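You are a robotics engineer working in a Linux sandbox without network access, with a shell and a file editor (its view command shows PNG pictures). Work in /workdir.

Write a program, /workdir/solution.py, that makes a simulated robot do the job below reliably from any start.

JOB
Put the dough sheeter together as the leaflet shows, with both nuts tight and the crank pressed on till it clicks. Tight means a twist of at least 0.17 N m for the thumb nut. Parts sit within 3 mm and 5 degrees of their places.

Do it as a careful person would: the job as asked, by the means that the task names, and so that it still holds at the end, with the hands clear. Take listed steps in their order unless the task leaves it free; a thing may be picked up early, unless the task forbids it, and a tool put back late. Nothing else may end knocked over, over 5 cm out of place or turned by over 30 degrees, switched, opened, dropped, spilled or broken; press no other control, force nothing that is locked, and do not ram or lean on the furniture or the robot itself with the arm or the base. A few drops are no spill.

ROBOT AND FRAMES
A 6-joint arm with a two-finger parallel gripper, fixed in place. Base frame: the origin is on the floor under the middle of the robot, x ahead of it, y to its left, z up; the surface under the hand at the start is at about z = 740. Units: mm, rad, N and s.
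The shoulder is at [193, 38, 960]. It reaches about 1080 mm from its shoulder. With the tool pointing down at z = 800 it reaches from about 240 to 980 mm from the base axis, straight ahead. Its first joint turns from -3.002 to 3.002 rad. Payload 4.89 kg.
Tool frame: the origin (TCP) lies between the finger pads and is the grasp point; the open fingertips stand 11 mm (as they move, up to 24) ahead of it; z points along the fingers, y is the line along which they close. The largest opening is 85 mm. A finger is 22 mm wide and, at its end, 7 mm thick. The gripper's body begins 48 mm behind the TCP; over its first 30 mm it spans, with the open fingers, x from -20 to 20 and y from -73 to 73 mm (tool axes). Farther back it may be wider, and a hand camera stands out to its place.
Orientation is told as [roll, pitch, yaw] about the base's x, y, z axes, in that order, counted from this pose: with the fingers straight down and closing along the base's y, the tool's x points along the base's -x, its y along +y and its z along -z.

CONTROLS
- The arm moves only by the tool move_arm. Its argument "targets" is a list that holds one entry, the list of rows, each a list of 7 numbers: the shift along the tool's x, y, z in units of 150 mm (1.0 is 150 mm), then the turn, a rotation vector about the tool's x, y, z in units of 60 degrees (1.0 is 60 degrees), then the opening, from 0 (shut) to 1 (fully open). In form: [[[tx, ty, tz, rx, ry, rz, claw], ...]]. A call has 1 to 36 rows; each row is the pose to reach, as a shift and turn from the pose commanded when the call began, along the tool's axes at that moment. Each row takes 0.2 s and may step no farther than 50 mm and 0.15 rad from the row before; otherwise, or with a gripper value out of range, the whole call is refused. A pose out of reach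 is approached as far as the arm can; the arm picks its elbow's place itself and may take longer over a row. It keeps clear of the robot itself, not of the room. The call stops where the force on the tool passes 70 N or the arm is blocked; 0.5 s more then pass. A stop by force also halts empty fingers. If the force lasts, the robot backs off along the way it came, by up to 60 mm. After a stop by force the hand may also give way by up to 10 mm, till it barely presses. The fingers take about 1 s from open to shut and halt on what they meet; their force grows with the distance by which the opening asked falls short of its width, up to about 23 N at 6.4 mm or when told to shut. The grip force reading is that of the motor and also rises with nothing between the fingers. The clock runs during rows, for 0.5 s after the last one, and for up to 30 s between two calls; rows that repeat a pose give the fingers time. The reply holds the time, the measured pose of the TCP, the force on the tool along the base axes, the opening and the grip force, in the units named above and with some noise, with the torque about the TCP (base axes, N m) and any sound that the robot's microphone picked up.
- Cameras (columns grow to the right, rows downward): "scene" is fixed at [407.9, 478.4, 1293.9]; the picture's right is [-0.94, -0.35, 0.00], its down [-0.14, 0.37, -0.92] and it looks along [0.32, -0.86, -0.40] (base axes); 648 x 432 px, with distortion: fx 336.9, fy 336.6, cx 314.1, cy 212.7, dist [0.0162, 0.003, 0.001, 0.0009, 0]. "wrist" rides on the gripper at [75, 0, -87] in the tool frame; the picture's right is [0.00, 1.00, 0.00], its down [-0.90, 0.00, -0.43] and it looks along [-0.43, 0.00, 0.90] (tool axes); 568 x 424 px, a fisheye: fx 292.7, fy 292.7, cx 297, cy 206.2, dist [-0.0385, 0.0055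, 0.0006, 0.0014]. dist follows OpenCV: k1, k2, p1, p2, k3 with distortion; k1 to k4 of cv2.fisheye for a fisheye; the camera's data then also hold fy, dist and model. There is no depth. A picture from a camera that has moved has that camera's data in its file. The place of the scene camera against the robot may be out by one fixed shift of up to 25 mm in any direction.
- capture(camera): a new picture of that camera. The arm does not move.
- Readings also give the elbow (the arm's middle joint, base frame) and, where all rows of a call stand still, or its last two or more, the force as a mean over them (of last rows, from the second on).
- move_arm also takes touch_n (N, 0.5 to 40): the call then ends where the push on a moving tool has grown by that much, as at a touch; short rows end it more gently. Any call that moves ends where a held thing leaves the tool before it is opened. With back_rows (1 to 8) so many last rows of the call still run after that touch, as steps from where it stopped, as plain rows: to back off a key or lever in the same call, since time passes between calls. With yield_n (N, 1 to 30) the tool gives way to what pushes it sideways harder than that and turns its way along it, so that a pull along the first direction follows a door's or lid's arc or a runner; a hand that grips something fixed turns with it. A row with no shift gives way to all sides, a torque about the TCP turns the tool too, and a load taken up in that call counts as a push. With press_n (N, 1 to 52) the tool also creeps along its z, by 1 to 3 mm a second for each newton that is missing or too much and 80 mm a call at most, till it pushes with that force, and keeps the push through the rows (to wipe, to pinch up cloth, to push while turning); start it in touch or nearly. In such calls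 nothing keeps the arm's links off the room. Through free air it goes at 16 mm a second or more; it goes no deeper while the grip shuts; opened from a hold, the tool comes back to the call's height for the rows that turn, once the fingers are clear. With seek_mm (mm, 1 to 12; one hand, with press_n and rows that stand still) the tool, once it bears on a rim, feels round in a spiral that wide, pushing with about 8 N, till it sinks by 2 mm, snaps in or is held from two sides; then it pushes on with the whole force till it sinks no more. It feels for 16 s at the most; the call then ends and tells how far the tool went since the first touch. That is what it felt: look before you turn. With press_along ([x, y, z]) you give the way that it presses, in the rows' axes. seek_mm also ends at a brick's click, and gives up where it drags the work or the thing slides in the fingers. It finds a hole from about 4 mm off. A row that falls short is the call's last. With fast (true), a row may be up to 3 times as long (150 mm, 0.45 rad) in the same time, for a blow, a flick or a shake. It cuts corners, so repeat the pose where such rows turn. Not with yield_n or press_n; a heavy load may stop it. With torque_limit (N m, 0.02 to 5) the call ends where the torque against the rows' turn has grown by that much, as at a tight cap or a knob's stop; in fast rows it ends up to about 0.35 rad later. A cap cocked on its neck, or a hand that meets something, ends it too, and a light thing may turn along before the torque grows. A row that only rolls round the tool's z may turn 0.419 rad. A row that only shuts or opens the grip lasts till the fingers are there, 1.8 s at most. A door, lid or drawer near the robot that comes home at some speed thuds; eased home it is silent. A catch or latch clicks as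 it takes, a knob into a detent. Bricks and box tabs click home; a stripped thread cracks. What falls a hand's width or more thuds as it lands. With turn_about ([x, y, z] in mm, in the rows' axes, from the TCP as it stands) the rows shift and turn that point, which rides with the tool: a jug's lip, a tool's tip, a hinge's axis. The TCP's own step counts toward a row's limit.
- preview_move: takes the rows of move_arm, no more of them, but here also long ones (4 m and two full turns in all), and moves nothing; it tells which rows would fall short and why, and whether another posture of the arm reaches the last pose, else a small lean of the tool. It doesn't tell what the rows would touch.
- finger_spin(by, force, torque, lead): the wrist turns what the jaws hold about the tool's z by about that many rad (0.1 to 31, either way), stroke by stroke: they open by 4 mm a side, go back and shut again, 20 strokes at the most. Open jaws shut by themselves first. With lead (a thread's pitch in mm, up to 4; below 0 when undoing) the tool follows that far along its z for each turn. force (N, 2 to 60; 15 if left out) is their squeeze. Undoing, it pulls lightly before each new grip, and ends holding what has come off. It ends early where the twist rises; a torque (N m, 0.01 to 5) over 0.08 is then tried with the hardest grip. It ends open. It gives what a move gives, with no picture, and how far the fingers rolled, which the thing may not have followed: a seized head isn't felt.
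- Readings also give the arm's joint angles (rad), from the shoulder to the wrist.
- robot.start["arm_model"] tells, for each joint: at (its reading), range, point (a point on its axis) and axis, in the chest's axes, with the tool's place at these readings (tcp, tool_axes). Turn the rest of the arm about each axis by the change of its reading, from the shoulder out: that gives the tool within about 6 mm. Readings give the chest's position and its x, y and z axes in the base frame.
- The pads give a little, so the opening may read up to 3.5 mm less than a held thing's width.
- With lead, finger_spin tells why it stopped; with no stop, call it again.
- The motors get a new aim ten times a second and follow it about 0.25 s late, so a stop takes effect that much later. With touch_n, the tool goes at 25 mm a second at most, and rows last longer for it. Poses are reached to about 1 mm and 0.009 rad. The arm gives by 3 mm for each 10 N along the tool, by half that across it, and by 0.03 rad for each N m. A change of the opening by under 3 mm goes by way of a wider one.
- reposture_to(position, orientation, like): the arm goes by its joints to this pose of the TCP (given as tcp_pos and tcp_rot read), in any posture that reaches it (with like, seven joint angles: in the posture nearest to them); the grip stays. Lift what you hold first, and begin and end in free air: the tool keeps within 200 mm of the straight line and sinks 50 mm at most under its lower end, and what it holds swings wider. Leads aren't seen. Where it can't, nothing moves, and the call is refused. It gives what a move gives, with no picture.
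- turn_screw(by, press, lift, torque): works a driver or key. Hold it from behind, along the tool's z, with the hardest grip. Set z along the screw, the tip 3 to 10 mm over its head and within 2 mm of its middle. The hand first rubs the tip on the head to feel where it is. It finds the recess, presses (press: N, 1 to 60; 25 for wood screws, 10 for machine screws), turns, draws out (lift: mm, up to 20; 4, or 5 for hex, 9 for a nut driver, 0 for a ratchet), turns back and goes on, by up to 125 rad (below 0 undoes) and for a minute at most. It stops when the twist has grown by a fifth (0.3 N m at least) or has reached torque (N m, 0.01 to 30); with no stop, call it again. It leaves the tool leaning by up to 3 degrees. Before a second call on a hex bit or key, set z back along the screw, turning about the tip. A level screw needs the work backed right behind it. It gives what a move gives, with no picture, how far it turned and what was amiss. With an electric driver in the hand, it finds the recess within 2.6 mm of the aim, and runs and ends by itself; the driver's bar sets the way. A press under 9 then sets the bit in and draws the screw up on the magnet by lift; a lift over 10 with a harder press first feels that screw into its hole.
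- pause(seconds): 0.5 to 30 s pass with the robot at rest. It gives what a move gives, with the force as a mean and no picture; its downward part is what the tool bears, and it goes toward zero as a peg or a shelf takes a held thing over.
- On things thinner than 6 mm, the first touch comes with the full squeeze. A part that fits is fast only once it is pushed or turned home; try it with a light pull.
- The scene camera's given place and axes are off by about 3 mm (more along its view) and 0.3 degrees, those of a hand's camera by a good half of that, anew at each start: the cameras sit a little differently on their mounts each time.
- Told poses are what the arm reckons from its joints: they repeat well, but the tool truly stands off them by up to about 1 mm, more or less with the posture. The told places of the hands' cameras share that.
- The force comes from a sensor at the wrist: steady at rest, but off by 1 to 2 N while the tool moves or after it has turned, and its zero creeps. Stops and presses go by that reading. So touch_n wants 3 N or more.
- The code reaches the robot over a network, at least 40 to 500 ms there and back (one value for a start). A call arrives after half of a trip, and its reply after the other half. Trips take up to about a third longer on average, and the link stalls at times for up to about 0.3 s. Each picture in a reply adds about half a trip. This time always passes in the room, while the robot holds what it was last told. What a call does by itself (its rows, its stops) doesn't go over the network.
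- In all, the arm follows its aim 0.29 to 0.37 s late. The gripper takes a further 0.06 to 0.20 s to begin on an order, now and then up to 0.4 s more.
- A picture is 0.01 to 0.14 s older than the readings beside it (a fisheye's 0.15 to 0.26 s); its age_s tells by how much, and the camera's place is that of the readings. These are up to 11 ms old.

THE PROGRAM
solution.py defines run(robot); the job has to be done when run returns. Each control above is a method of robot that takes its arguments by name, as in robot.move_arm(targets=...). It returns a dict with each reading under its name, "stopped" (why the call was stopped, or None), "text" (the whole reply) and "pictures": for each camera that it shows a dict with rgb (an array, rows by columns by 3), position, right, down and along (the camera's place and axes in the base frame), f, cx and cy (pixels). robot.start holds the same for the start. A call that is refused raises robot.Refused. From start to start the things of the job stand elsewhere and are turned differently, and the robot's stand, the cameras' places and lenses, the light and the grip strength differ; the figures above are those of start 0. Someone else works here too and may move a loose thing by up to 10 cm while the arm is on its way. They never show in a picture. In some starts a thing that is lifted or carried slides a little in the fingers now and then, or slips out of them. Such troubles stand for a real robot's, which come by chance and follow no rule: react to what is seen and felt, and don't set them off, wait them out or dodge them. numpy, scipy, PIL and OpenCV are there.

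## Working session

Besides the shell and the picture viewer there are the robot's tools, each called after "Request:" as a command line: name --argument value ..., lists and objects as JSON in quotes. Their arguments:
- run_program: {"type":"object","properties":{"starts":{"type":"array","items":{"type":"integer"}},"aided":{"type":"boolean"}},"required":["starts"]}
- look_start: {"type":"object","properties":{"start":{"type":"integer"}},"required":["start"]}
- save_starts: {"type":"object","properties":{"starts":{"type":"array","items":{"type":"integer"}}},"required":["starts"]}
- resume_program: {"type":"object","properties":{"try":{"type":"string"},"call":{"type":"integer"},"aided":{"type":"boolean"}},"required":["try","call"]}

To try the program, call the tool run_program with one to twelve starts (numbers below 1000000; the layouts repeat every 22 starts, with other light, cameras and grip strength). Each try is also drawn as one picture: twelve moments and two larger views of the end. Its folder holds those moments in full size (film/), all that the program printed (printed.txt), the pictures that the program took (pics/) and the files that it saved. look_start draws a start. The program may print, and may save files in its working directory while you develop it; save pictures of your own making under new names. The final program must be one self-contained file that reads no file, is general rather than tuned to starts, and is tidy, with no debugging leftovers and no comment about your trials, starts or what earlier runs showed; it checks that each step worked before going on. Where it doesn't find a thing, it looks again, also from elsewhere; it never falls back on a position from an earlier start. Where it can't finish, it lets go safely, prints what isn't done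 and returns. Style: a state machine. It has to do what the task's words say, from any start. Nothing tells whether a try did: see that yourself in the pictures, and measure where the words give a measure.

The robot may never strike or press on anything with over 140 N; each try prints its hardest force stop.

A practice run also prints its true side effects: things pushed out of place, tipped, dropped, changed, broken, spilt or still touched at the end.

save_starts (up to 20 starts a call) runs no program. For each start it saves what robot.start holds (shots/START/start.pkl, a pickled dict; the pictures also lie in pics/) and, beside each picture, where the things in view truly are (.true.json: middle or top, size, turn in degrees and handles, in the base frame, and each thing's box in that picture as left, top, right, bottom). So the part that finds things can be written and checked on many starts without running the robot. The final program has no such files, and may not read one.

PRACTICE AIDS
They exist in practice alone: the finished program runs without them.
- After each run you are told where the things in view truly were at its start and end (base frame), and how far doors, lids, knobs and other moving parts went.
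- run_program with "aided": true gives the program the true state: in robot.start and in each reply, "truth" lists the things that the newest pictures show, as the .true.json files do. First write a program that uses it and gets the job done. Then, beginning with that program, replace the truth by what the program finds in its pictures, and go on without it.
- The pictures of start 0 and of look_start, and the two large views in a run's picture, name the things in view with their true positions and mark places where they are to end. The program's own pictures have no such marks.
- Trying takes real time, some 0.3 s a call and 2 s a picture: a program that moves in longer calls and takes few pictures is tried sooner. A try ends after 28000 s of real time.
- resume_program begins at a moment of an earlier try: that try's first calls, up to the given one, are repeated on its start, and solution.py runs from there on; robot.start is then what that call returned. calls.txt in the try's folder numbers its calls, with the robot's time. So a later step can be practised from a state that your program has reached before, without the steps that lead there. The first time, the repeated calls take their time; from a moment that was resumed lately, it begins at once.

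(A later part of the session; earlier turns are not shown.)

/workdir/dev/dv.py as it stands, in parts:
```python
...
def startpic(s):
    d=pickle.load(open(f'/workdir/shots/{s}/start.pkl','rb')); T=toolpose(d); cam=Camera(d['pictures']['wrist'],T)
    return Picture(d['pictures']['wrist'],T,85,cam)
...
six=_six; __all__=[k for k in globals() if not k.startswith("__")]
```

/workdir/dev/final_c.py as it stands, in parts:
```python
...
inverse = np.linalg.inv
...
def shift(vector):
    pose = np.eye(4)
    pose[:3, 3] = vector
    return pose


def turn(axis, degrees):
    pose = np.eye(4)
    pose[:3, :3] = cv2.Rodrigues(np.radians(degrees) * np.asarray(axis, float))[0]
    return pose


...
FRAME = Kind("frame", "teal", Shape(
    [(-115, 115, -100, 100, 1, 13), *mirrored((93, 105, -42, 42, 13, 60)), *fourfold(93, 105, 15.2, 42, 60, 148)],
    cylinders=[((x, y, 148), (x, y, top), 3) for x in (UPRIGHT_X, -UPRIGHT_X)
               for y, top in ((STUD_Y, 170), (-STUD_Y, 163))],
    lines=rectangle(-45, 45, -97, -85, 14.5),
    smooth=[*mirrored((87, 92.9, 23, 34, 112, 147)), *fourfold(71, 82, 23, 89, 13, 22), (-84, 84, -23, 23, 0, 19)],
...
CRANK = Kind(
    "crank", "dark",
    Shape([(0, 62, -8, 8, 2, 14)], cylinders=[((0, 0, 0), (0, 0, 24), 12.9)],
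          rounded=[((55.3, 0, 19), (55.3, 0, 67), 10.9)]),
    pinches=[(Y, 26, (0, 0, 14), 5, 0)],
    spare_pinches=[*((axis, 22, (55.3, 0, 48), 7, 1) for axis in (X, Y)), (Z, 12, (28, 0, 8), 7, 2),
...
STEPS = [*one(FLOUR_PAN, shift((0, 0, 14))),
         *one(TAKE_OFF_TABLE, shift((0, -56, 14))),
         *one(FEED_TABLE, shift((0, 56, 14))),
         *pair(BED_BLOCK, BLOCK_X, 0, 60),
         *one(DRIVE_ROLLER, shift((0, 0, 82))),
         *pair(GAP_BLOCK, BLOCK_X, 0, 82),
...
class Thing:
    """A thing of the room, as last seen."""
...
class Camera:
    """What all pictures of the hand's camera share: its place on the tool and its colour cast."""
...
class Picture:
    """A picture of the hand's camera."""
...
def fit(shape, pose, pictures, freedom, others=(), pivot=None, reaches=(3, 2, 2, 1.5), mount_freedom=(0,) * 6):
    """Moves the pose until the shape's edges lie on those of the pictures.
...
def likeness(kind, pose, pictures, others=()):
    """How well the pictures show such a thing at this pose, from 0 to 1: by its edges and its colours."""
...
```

Request:
run_program --starts '[101,105,106,107,108,109]'

```text
start 101: the program ran to its end; ended at 1047 s after 307 calls; force stops 0; side effects: none; picture: runs/036_start101/film.png
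truly, at the start (base frame, mm): feed table middle [916.0, -400.0, 789.0], turned 140.0 degrees; take-off table middle [722.0, -371.0, 772.0], turned -139.0 degrees; flour pan middle [723.0, -600.0, 751.0], turned -140.0 degrees; bed block middle [925.0, -264.0, 751.0], turned -131.0 degrees; bed block middle [619.0, -706.0, 751.0], turned 170.0 degrees; gap block middle [853.0, -455.0, 761.0], turned -7.0 degrees; gap block middle [308.0, -761.0, 761.0], turned -107.0 degrees; top block middle [477.0, -344.0, 750.0], turned 58.0 degrees; top block middle [390.0, -483.0, 750.0], turned -59.0 degrees; plain roller middle [725.0, -241.0, 774.0], turned -38.0 degrees; drive roller middle [657.0, -206.0, 774.0], turned -28.0 degrees; finger guard middle [436.0, -796.0, 776.0], turned -118.0 degrees; cap bar middle [382.0, -627.0, 746.0], turned 157.0 degrees; cap bar middle [213.0, -781.0, 746.0], turned 51.0 degrees; thumb nut middle [612.0, -359.0, 748.0], turned 126.0 degrees; thumb nut middle [459.0, -435.0, 748.0], turned 135.0 degrees
truly, at the end (base frame, mm): feed table middle [605.0, -555.0, 803.0], turned 45.0 degrees; take-off table middle [527.0, -477.0, 786.0], turned 45.0 degrees; flour pan middle [566.0, -516.0, 765.0], turned 45.0 degrees; bed block middle [496.0, -586.0, 811.0], turned -135.0 degrees; gap block middle [636.0, -446.0, 843.0], turned 45.0 degrees; gap block middle [496.0, -587.0, 843.0], turned -135.0 degrees; top block middle [636.0, -446.0, 875.0], turned 45.0 degrees; top block middle [496.0, -587.0, 875.0], turned -135.0 degrees; plain roller middle [566.0, -516.0, 865.0], turned 135.0 degrees; drive roller middle [555.0, -527.0, 822.0], turned 135.0 degrees; finger guard middle [585.0, -537.0, 882.0], turned -135.0 degrees;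 cap bar middle [635.0, -446.0, 894.0], turned -135.0 degrees; cap bar middle [495.0, -586.0, 894.0], turned 45.0 degrees; thumb nut middle [615.0, -426.0, 908.0], turned 35.0 degrees; thumb nut middle [475.0, -566.0, 908.0], turned 103.0 degrees; crank middle [450.0, -632.0, 795.0], turned 126.0 degrees
feed table: stopped in row 10: the held thing left the tool; the commanded pose is now the measured one
The dough sheeter is put together.

start 105: the program ran to its end; ended at 1166 s after 312 calls; force stops 0; side effects: none; picture: runs/036_start105/film.png
truly, at the start (base frame, mm): feed table middle [821.0, -517.0, 789.0], turned -41.0 degrees; take-off table middle [589.0, -456.0, 772.0], turned 32.0 degrees; flour pan middle [457.0, -826.0, 751.0], turned 44.0 degrees; bed block middle [579.0, -647.0, 751.0], turned 112.0 degrees; bed block middle [341.0, -806.0, 751.0], turned -11.0 degrees; gap block middle [631.0, -540.0, 761.0], turned -155.0 degrees; gap block middle [213.0, -569.0, 761.0], turned 180.0 degrees; top block middle [70.0, -883.0, 750.0], turned 41.0 degrees; top block middle [252.0, -827.0, 750.0], turned -22.0 degrees; plain roller middle [561.0, -349.0, 774.0], turned -44.0 degrees; drive roller middle [497.0, -307.0, 774.0], turned -34.0 degrees; finger guard middle [273.0, -934.0, 776.0], turned -122.0 degrees; cap bar middle [203.0, -762.0, 746.0], turned -95.0 degrees; cap bar middle [176.0, -635.0, 746.0], turned -160.0 degrees; thumb nut middle [290.0, -404.0, 748.0], turned 165.0 degrees; thumb nut middle [83.0, -800.0, 748.0], turned -150.0 degrees
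truly, at the end (base frame, mm): feed table middle [429.0, -661.0, 803.0], turned -135.0 degrees; take-off table middle [349.0, -583.0, 786.0], turned -135.0 degrees; flour pan middle [389.0, -622.0, 765.0], turned -135.0 degrees; bed block middle [459.0, -552.0, 811.0], turned 45.0 degrees; bed block middle [319.0, -692.0, 811.0], turned -135.0 degrees; gap block middle [459.0, -552.0, 843.0], turned -135.0 degrees; gap block middle [319.0, -692.0, 843.0], turned -135.0 degrees; top block middle [319.0, -692.0, 875.0], turned 44.0 degrees; top block middle [459.0, -552.0, 875.0], turned 45.0 degrees; plain roller middle [389.0, -622.0, 865.0], turned 135.0 degrees; drive roller middle [378.0, -633.0, 822.0], turned -45.0 degrees; finger guard middle [409.0, -643.0, 882.0], turned -135.0 degrees; cap bar middle [319.0, -692.0, 894.0], turned -135.0 degrees; cap bar middle [459.0, -552.0, 894.0], turned -135.0 degrees; thumb nut middle [438.0, -532.0, 908.0], turned 166.0 degrees; thumb nut middle [298.0, -672.0, 908.0], turned -167.0 degrees
left top block: it has been moved
The dough sheeter is put together.

start 106: the program ran to its end; ended at 1659 s after 480 calls; force stops 0; side effects: none; picture: runs/036_start106/film.png
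truly, at the start (base frame, mm): feed table middle [631.0, -680.0, 789.0], turned 34.0 degrees; take-off table middle [748.0, -463.0, 772.0], turned -126.0 degrees; flour pan middle [300.0, -724.0, 751.0], turned -47.0 degrees; bed block middle [871.0, -494.0, 751.0], turned 5.0 degrees; bed block middle [468.0, -832.0, 751.0], turned -28.0 degrees; gap block middle [861.0, -298.0, 761.0], turned 70.0 degrees; gap block middle [385.0, -484.0, 761.0], turned 66.0 degrees; top block middle [224.0, -896.0, 750.0], turned 45.0 degrees; top block middle [433.0, -931.0, 750.0], turned -161.0 degrees; plain roller middle [679.0, -308.0, 774.0], turned -41.0 degrees; drive roller middle [613.0, -269.0, 774.0], turned -31.0 degrees; finger guard middle [356.0, -858.0, 776.0], turned -132.0 degrees; cap bar middle [314.0, -642.0, 746.0], turned -117.0 degrees; cap bar middle [142.0, -687.0, 746.0], turned 123.0 degrees; thumb nut middle [281.0, -540.0, 748.0], turned -55.0 degrees; thumb nut middle [196.0, -710.0, 748.0], turned 2.0 degrees
truly, at the end (base frame, mm): feed table middle [534.0, -627.0, 803.0], turned -135.0 degrees; take-off table middle [455.0, -547.0, 786.0], turned 45.0 degrees; flour pan middle [495.0, -587.0, 765.0], turned -135.0 degrees; bed block middle [425.0, -657.0, 811.0], turned 45.0 degrees; gap block middle [425.0, -657.0, 843.0], turned 45.0 degrees; gap block middle [565.0, -516.0, 843.0], turned 45.0 degrees; top block middle [425.0, -656.0, 875.0], turned 45.0 degrees; top block middle [565.0, -517.0, 875.0], turned -135.0 degrees; plain roller middle [495.0, -587.0, 865.0], turned 135.0 degrees; drive roller middle [484.0, -598.0, 822.0], turned -45.0 degrees; finger guard middle [515.0, -607.0, 882.0], turned -135.0 degrees; cap bar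 middle [565.0, -517.0, 894.0], turned -134.0 degrees; cap bar middle [425.0, -656.0, 894.0], turned -135.0 degrees; thumb nut middle [544.0, -496.0, 908.0], turned -19.0 degrees; thumb nut middle [404.0, -636.0, 908.0], turned -5.0 degrees; crank middle [380.0, -703.0, 795.0], turned -45.0 degrees
left bed block: stopped in row 9: the held thing left the tool; the commanded pose is now the measured one
left bed block: stopped in row 10: the held thing left the tool; the commanded pose is now the measured one
left bed block: the fingers didn't get hold of it
right bed block: stopped in row 7: the held thing left the tool; the commanded pose is now the measured one
left top block: stopped in row 19: the held thing left the tool; the commanded pose is now the measured one
left thumb nut: stopped in row 9: the held thing left the tool; the commanded pose is now the measured one
The dough sheeter is put together.

start 107: the program ran to its end; ended at 1192 s after 346 calls; force stops 0; side effects: none; picture: runs/036_start107/film.png
truly, at the start (base frame, mm): feed table middle [817.0, -389.0, 789.0], turned -141.0 degrees; take-off table middle [771.0, -301.0, 772.0], turned 45.0 degrees; flour pan middle [424.0, -678.0, 751.0], turned -144.0 degrees; bed block middle [972.0, -424.0, 751.0], turned 88.0 degrees; bed block middle [398.0, -613.0, 751.0], turned -43.0 degrees; gap block middle [751.0, -562.0, 761.0], turned 107.0 degrees; gap block middle [496.0, -883.0, 761.0], turned 73.0 degrees; top block middle [232.0, -610.0, 750.0], turned -52.0 degrees; top block middle [341.0, -776.0, 750.0], turned 114.0 degrees; plain roller middle [729.0, -220.0, 774.0], turned -48.0 degrees; drive roller middle [667.0, -174.0, 774.0], turned -38.0 degrees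; finger guard middle [486.0, -759.0, 776.0], turned -133.0 degrees; cap bar middle [359.0, -545.0, 746.0], turned -124.0 degrees; cap bar middle [554.0, -788.0, 746.0], turned 126.0 degrees; thumb nut middle [416.0, -421.0, 748.0], turned 107.0 degrees; thumb nut middle [321.0, -608.0, 748.0], turned -90.0 degrees
truly, at the end (base frame, mm): feed table middle [605.0, -556.0, 803.0], turned 45.0 degrees; take-off table middle [527.0, -477.0, 786.0], turned -135.0 degrees; flour pan middle [566.0, -516.0, 765.0], turned -135.0 degrees; bed block middle [496.0, -587.0, 811.0], turned 45.0 degrees; gap block middle [636.0, -446.0, 843.0], turned 45.0 degrees; gap block middle [496.0, -587.0, 843.0], turned 45.0 degrees; top block middle [636.0, -446.0, 875.0], turned 45.0 degrees; top block middle [496.0, -587.0, 875.0], turned -134.0 degrees; plain roller middle [566.0, -517.0, 865.0], turned 135.0 degrees; drive roller middle [555.0, -528.0, 822.0], turned -45.0 degrees; finger guard middle [586.0, -536.0, 882.0], turned -135.0 degrees; cap bar middle [635.0, -446.0, 894.0], turned -135.0 degrees; cap bar middle [496.0, -586.0, 894.0], turned -135.0 degrees; thumb nut middle [615.0, -426.0, 908.0], turned 101.0 degrees; thumb nut middle [475.0, -566.0, 908.0], turned -108.0 degrees; crank middle [450.0, -632.0, 795.0], turned -37.0 degrees
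take-off table: it has been moved
The dough sheeter is put together.

start 108: the program ran to its end; ended at 1147 s after 311 calls; force stops 0; side effects: none; picture: runs/036_start108/film.png
truly, at the start (base frame, mm): feed table middle [782.0, -566.0, 789.0], turned -151.0 degrees; take-off table middle [663.0, -461.0, 772.0], turned -119.0 degrees; flour pan middle [340.0, -825.0, 751.0], turned -156.0 degrees; bed block middle [832.0, -308.0, 751.0], turned 111.0 degrees; bed block middle [553.0, -728.0, 751.0], turned -138.0 degrees; gap block middle [650.0, -645.0, 761.0], turned -122.0 degrees; gap block middle [139.0, -698.0, 761.0], turned -94.0 degrees; top block middle [182.0, -894.0, 750.0], turned -30.0 degrees; top block middle [288.0, -563.0, 750.0], turned 166.0 degrees; plain roller middle [644.0, -342.0, 774.0], turned -44.0 degrees; drive roller middle [580.0, -300.0, 774.0], turned -34.0 degrees; finger guard middle [444.0, -841.0, 776.0], turned -136.0 degrees; cap bar middle [274.0, -692.0, 746.0], turned 10.0 degrees; cap bar middle [120.0, -775.0, 746.0], turned -125.0 degrees; thumb nut middle [435.0, -450.0, 748.0], turned -173.0 degrees; thumb nut middle [391.0, -478.0, 748.0], turned 21.0 degrees
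truly, at the end (base frame, mm): feed table middle [500.0, -662.0, 803.0], turned 45.0 degrees; take-off table middle [420.0, -583.0, 786.0], turned -135.0 degrees; flour pan middle [460.0, -623.0, 765.0], turned -135.0 degrees; bed block middle [390.0, -693.0, 811.0], turned 45.0 degrees; gap block middle [530.0, -552.0, 843.0], turned -135.0 degrees; gap block middle [390.0, -693.0, 843.0], turned -135.0 degrees; top block middle [390.0, -692.0, 875.0], turned 45.0 degrees; top block middle [530.0, -552.0, 875.0], turned -135.0 degrees; plain roller middle [460.0, -622.0, 865.0], turned 135.0 degrees; drive roller middle [449.0, -634.0, 822.0], turned -45.0 degrees; finger guard middle [480.0, -642.0, 882.0], turned -135.0 degrees; cap bar middle [530.0, -552.0, 894.0], turned 45.0 degrees; cap bar middle [390.0, -692.0, 894.0], turned -135.0 degrees; thumb nut middle [509.0, -532.0, 908.0], turned 165.0 degrees; thumb nut middle [369.0, -672.0, 908.0], turned -18.0 degrees; crank middle [344.0, -738.0, 795.0], turned 135.0 degrees
The dough sheeter is put together.

start 109: the program ran to its end; ended at 1276 s after 381 calls; force stops 0; side effects: none; picture: runs/036_start109/film.png
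truly, at the start (base frame, mm): feed table middle [558.0, -469.0, 789.0], turned -133.0 degrees; take-off table middle [767.0, -406.0, 772.0], turned 75.0 degrees; flour pan middle [185.0, -809.0, 751.0], turned -128.0 degrees; bed block middle [605.0, -335.0, 751.0], turned 41.0 degrees; bed block middle [283.0, -997.0, 751.0], turned -101.0 degrees; gap block middle [640.0, -524.0, 761.0], turned -48.0 degrees; gap block middle [109.0, -977.0, 761.0], turned -147.0 degrees; top block middle [51.0, -814.0, 750.0], turned -134.0 degrees; top block middle [362.0, -841.0, 750.0], turned 64.0 degrees; plain roller middle [509.0, -311.0, 774.0], turned -42.0 degrees; drive roller middle [443.0, -271.0, 774.0], turned -32.0 degrees; finger guard middle [239.0, -865.0, 776.0], turned -135.0 degrees; cap bar middle [415.0, -769.0, 746.0], turned 16.0 degrees; cap bar middle [114.0, -750.0, 746.0], turned 1.0 degrees; thumb nut middle [540.0, -600.0, 748.0], turned -66.0 degrees; thumb nut middle [233.0, -419.0, 748.0], turned -164.0 degrees
truly, at the end (base frame, mm): feed table middle [393.0, -627.0, 803.0], turned 45.0 degrees; take-off table middle [313.0, -548.0, 786.0], turned 45.0 degrees; flour pan middle [354.0, -586.0, 765.0], turned -135.0 degrees; bed block middle [284.0, -657.0, 811.0], turned 45.0 degrees; gap block middle [424.0, -517.0, 843.0], turned -135.0 degrees; gap block middle [283.0, -657.0, 843.0], turned -135.0 degrees; top block middle [284.0, -657.0, 875.0], turned -136.0 degrees; top block middle [424.0, -517.0, 875.0], turned 45.0 degrees; plain roller middle [354.0, -587.0, 865.0], turned 135.0 degrees; drive roller middle [343.0, -598.0, 822.0], turned -45.0 degrees; finger guard middle [374.0, -607.0, 882.0], turned -135.0 degrees;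 cap bar middle [423.0, -517.0, 894.0], turned 45.0 degrees; cap bar middle [283.0, -656.0, 894.0], turned 45.0 degrees; thumb nut middle [403.0, -496.0, 908.0], turned -110.0 degrees; thumb nut middle [263.0, -636.0, 908.0], turned 162.0 degrees; crank middle [238.0, -703.0, 795.0], turned 134.0 degrees
feed table: it has been moved
left bed block: stopped in row 17: the held thing left the tool; the commanded pose is now the measured one
left bed block: it isn't in its place
left bed block: it isn't where it was
crank: it has slid in the fingers
The dough sheeter is put together.
```

```bash
cd /workdir/runs; ls -l --time-style=+%H:%M 036_start*/film.png 036_start*/solution.py | awk '{print $6,$7}'; python3 - <<'E'
import cv2,numpy as np,glob
f=cv2.imread('036_start105/film.png')[600:]
ims=[cv2.resize(cv2.imread(sorted(glob.glob(f'036_start{s}/pics/*_wrist.png'))[-1]),(640,478)) for s in (105,109)]
cv2.imwrite('/workdir/v/m.png',np.vstack([f,np.hstack(ims)]))
E
tail -12 036_start105/calls.txt
```

```text
00:00 036_start101/film.png
19:28 036_start101/solution.py
00:00 036_start105/film.png
19:28 036_start105/solution.py
00:00 036_start106/film.png
19:29 036_start106/solution.py
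00:00 036_start107/film.png
19:29 036_start107/solution.py
00:00 036_start108/film.png
19:28 036_start108/solution.py
00:00 036_start109/film.png
19:28 036_start109/solution.py
301 1134.1 s capture
302 1135.9 s move_arm
303 1139.8 s move_arm
304 1146.5 s move_arm
305 1148.5 s move_arm
306 1150.7 s move_arm
307 1151.1 s capture
308 1157.6 s move_arm
309 1157.9 s capture
310 1162.6 s move_arm
311 1163.0 s capture
312 1165.4 s move_arm
```

View /workdir/v/m.png

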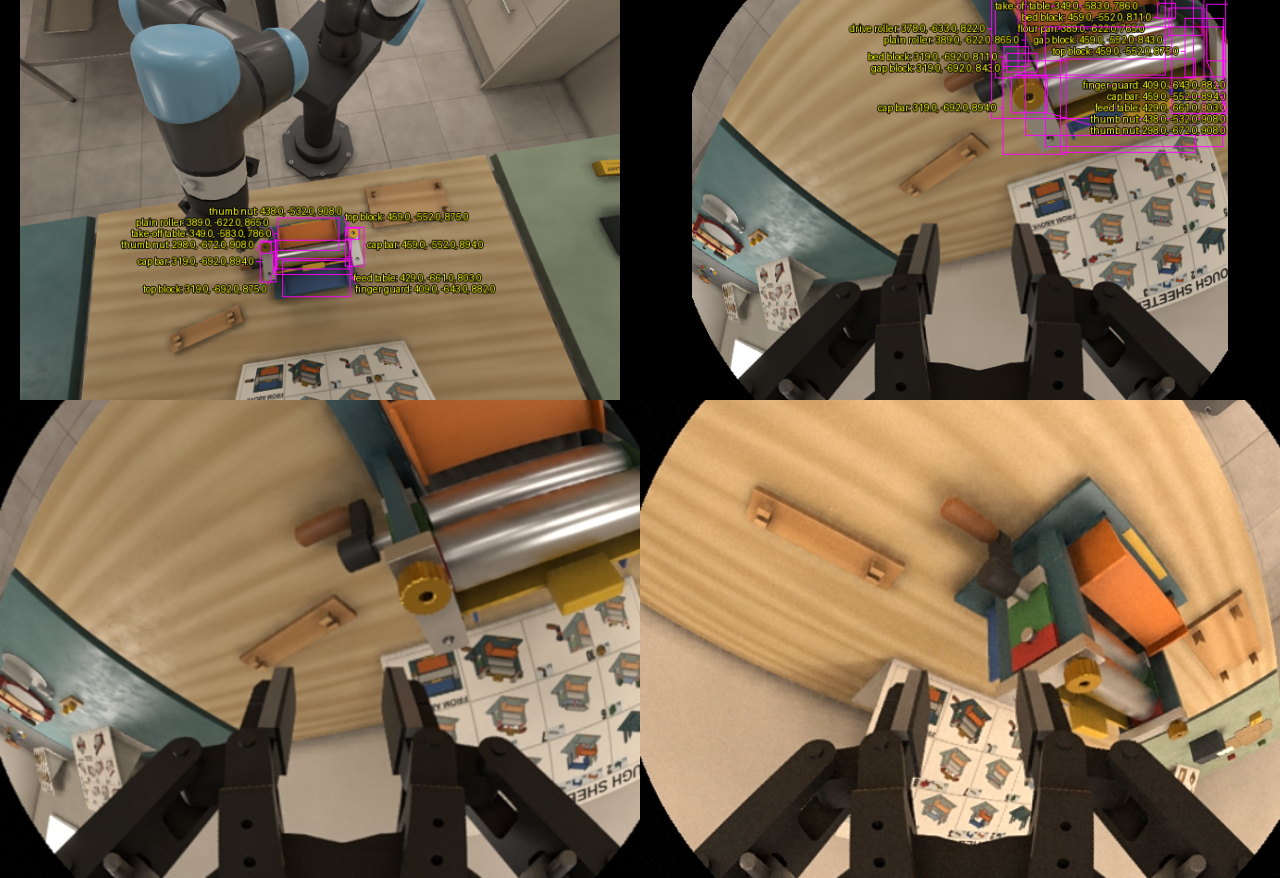

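```bash
cd /workdir/dev; export OMP_NUM_THREADS=1 OPENBLAS_NUM_THREADS=1; cat > t57.py <<'E'
from dv import *
def load(f):
    d=json.load(open(f[:-3]+'json')); d['rgb']=cv2.imread(f)[...,::-1].copy(); d.setdefault('f',d.get('fx'))
    P=shift(d['position']); P[:3,:3]=np.c_[d['right'],d['down'],d['along']]; return d,P
M=startpic(0).camera.mount
for r,xy in (('036_start105',(389,-622)),('036_start108',(460,-622.5)),('036_start109',(354,-587))):
    fs=sorted(glob.glob(f'/workdir/runs/{r}/pics/*_wrist.png'))[-(3 if '105' in r else 1):]
    for f in fs:
        d,P=load(f); T=P@inverse(M); p=Picture(d,T,35,Camera(d,T))
        fr=shift((*xy,740))@turn(Z,-135); parts=[Thing(s.kind,fr@s.seat) for s in STEPS]
        fr=fit(FRAME.shape,fr,[p],(3,3,2,.3,.3,.3),parts,reaches=(6,4,3,2,2)); others=[Thing(FRAME,fr)]+[Thing(s.kind,fr@s.seat) for s in STEPS[:-1]]
        seat=fr@STEPS[-1].seat
        c=[fit(CRANK.shape,seat@turn(Z,a)@shift(h*Z),[p],(.1,.1,3,.1,.1,5),others,seat,(5,4,3,2,2)) for a in (-20,-10,0,10,20) for h in (0,4,8)]
        b=max(c,key=lambda q:likeness(CRANK,q,[p],others)); print(r,f[-13:],six(inverse(seat)@b),round(likeness(CRANK,b,[p],others),2))
E
timeout 90 python3 t57.py; cmp /workdir/solution.py final_c.py && echo final
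```

```text
036_start105 353_wrist.png ( 0.00  0.04 -0.82 |-0.02  0.00 -0.84) 0.54
036_start105 356_wrist.png (-0.01  0.02 -3.55 | 0.00  0.01  0.20) 0.4
036_start105 358_wrist.png (-0.00  0.01 -2.04 |-0.00  0.01  1.44) 0.43
036_start108 358_wrist.png ( 0.01 -0.01 -0.51 | 0.00  0.01  0.12) 0.49
036_start109 430_wrist.png ( 0.02 -0.03 -0.82 | 0.00  0.01 -0.91) 0.53
final
```

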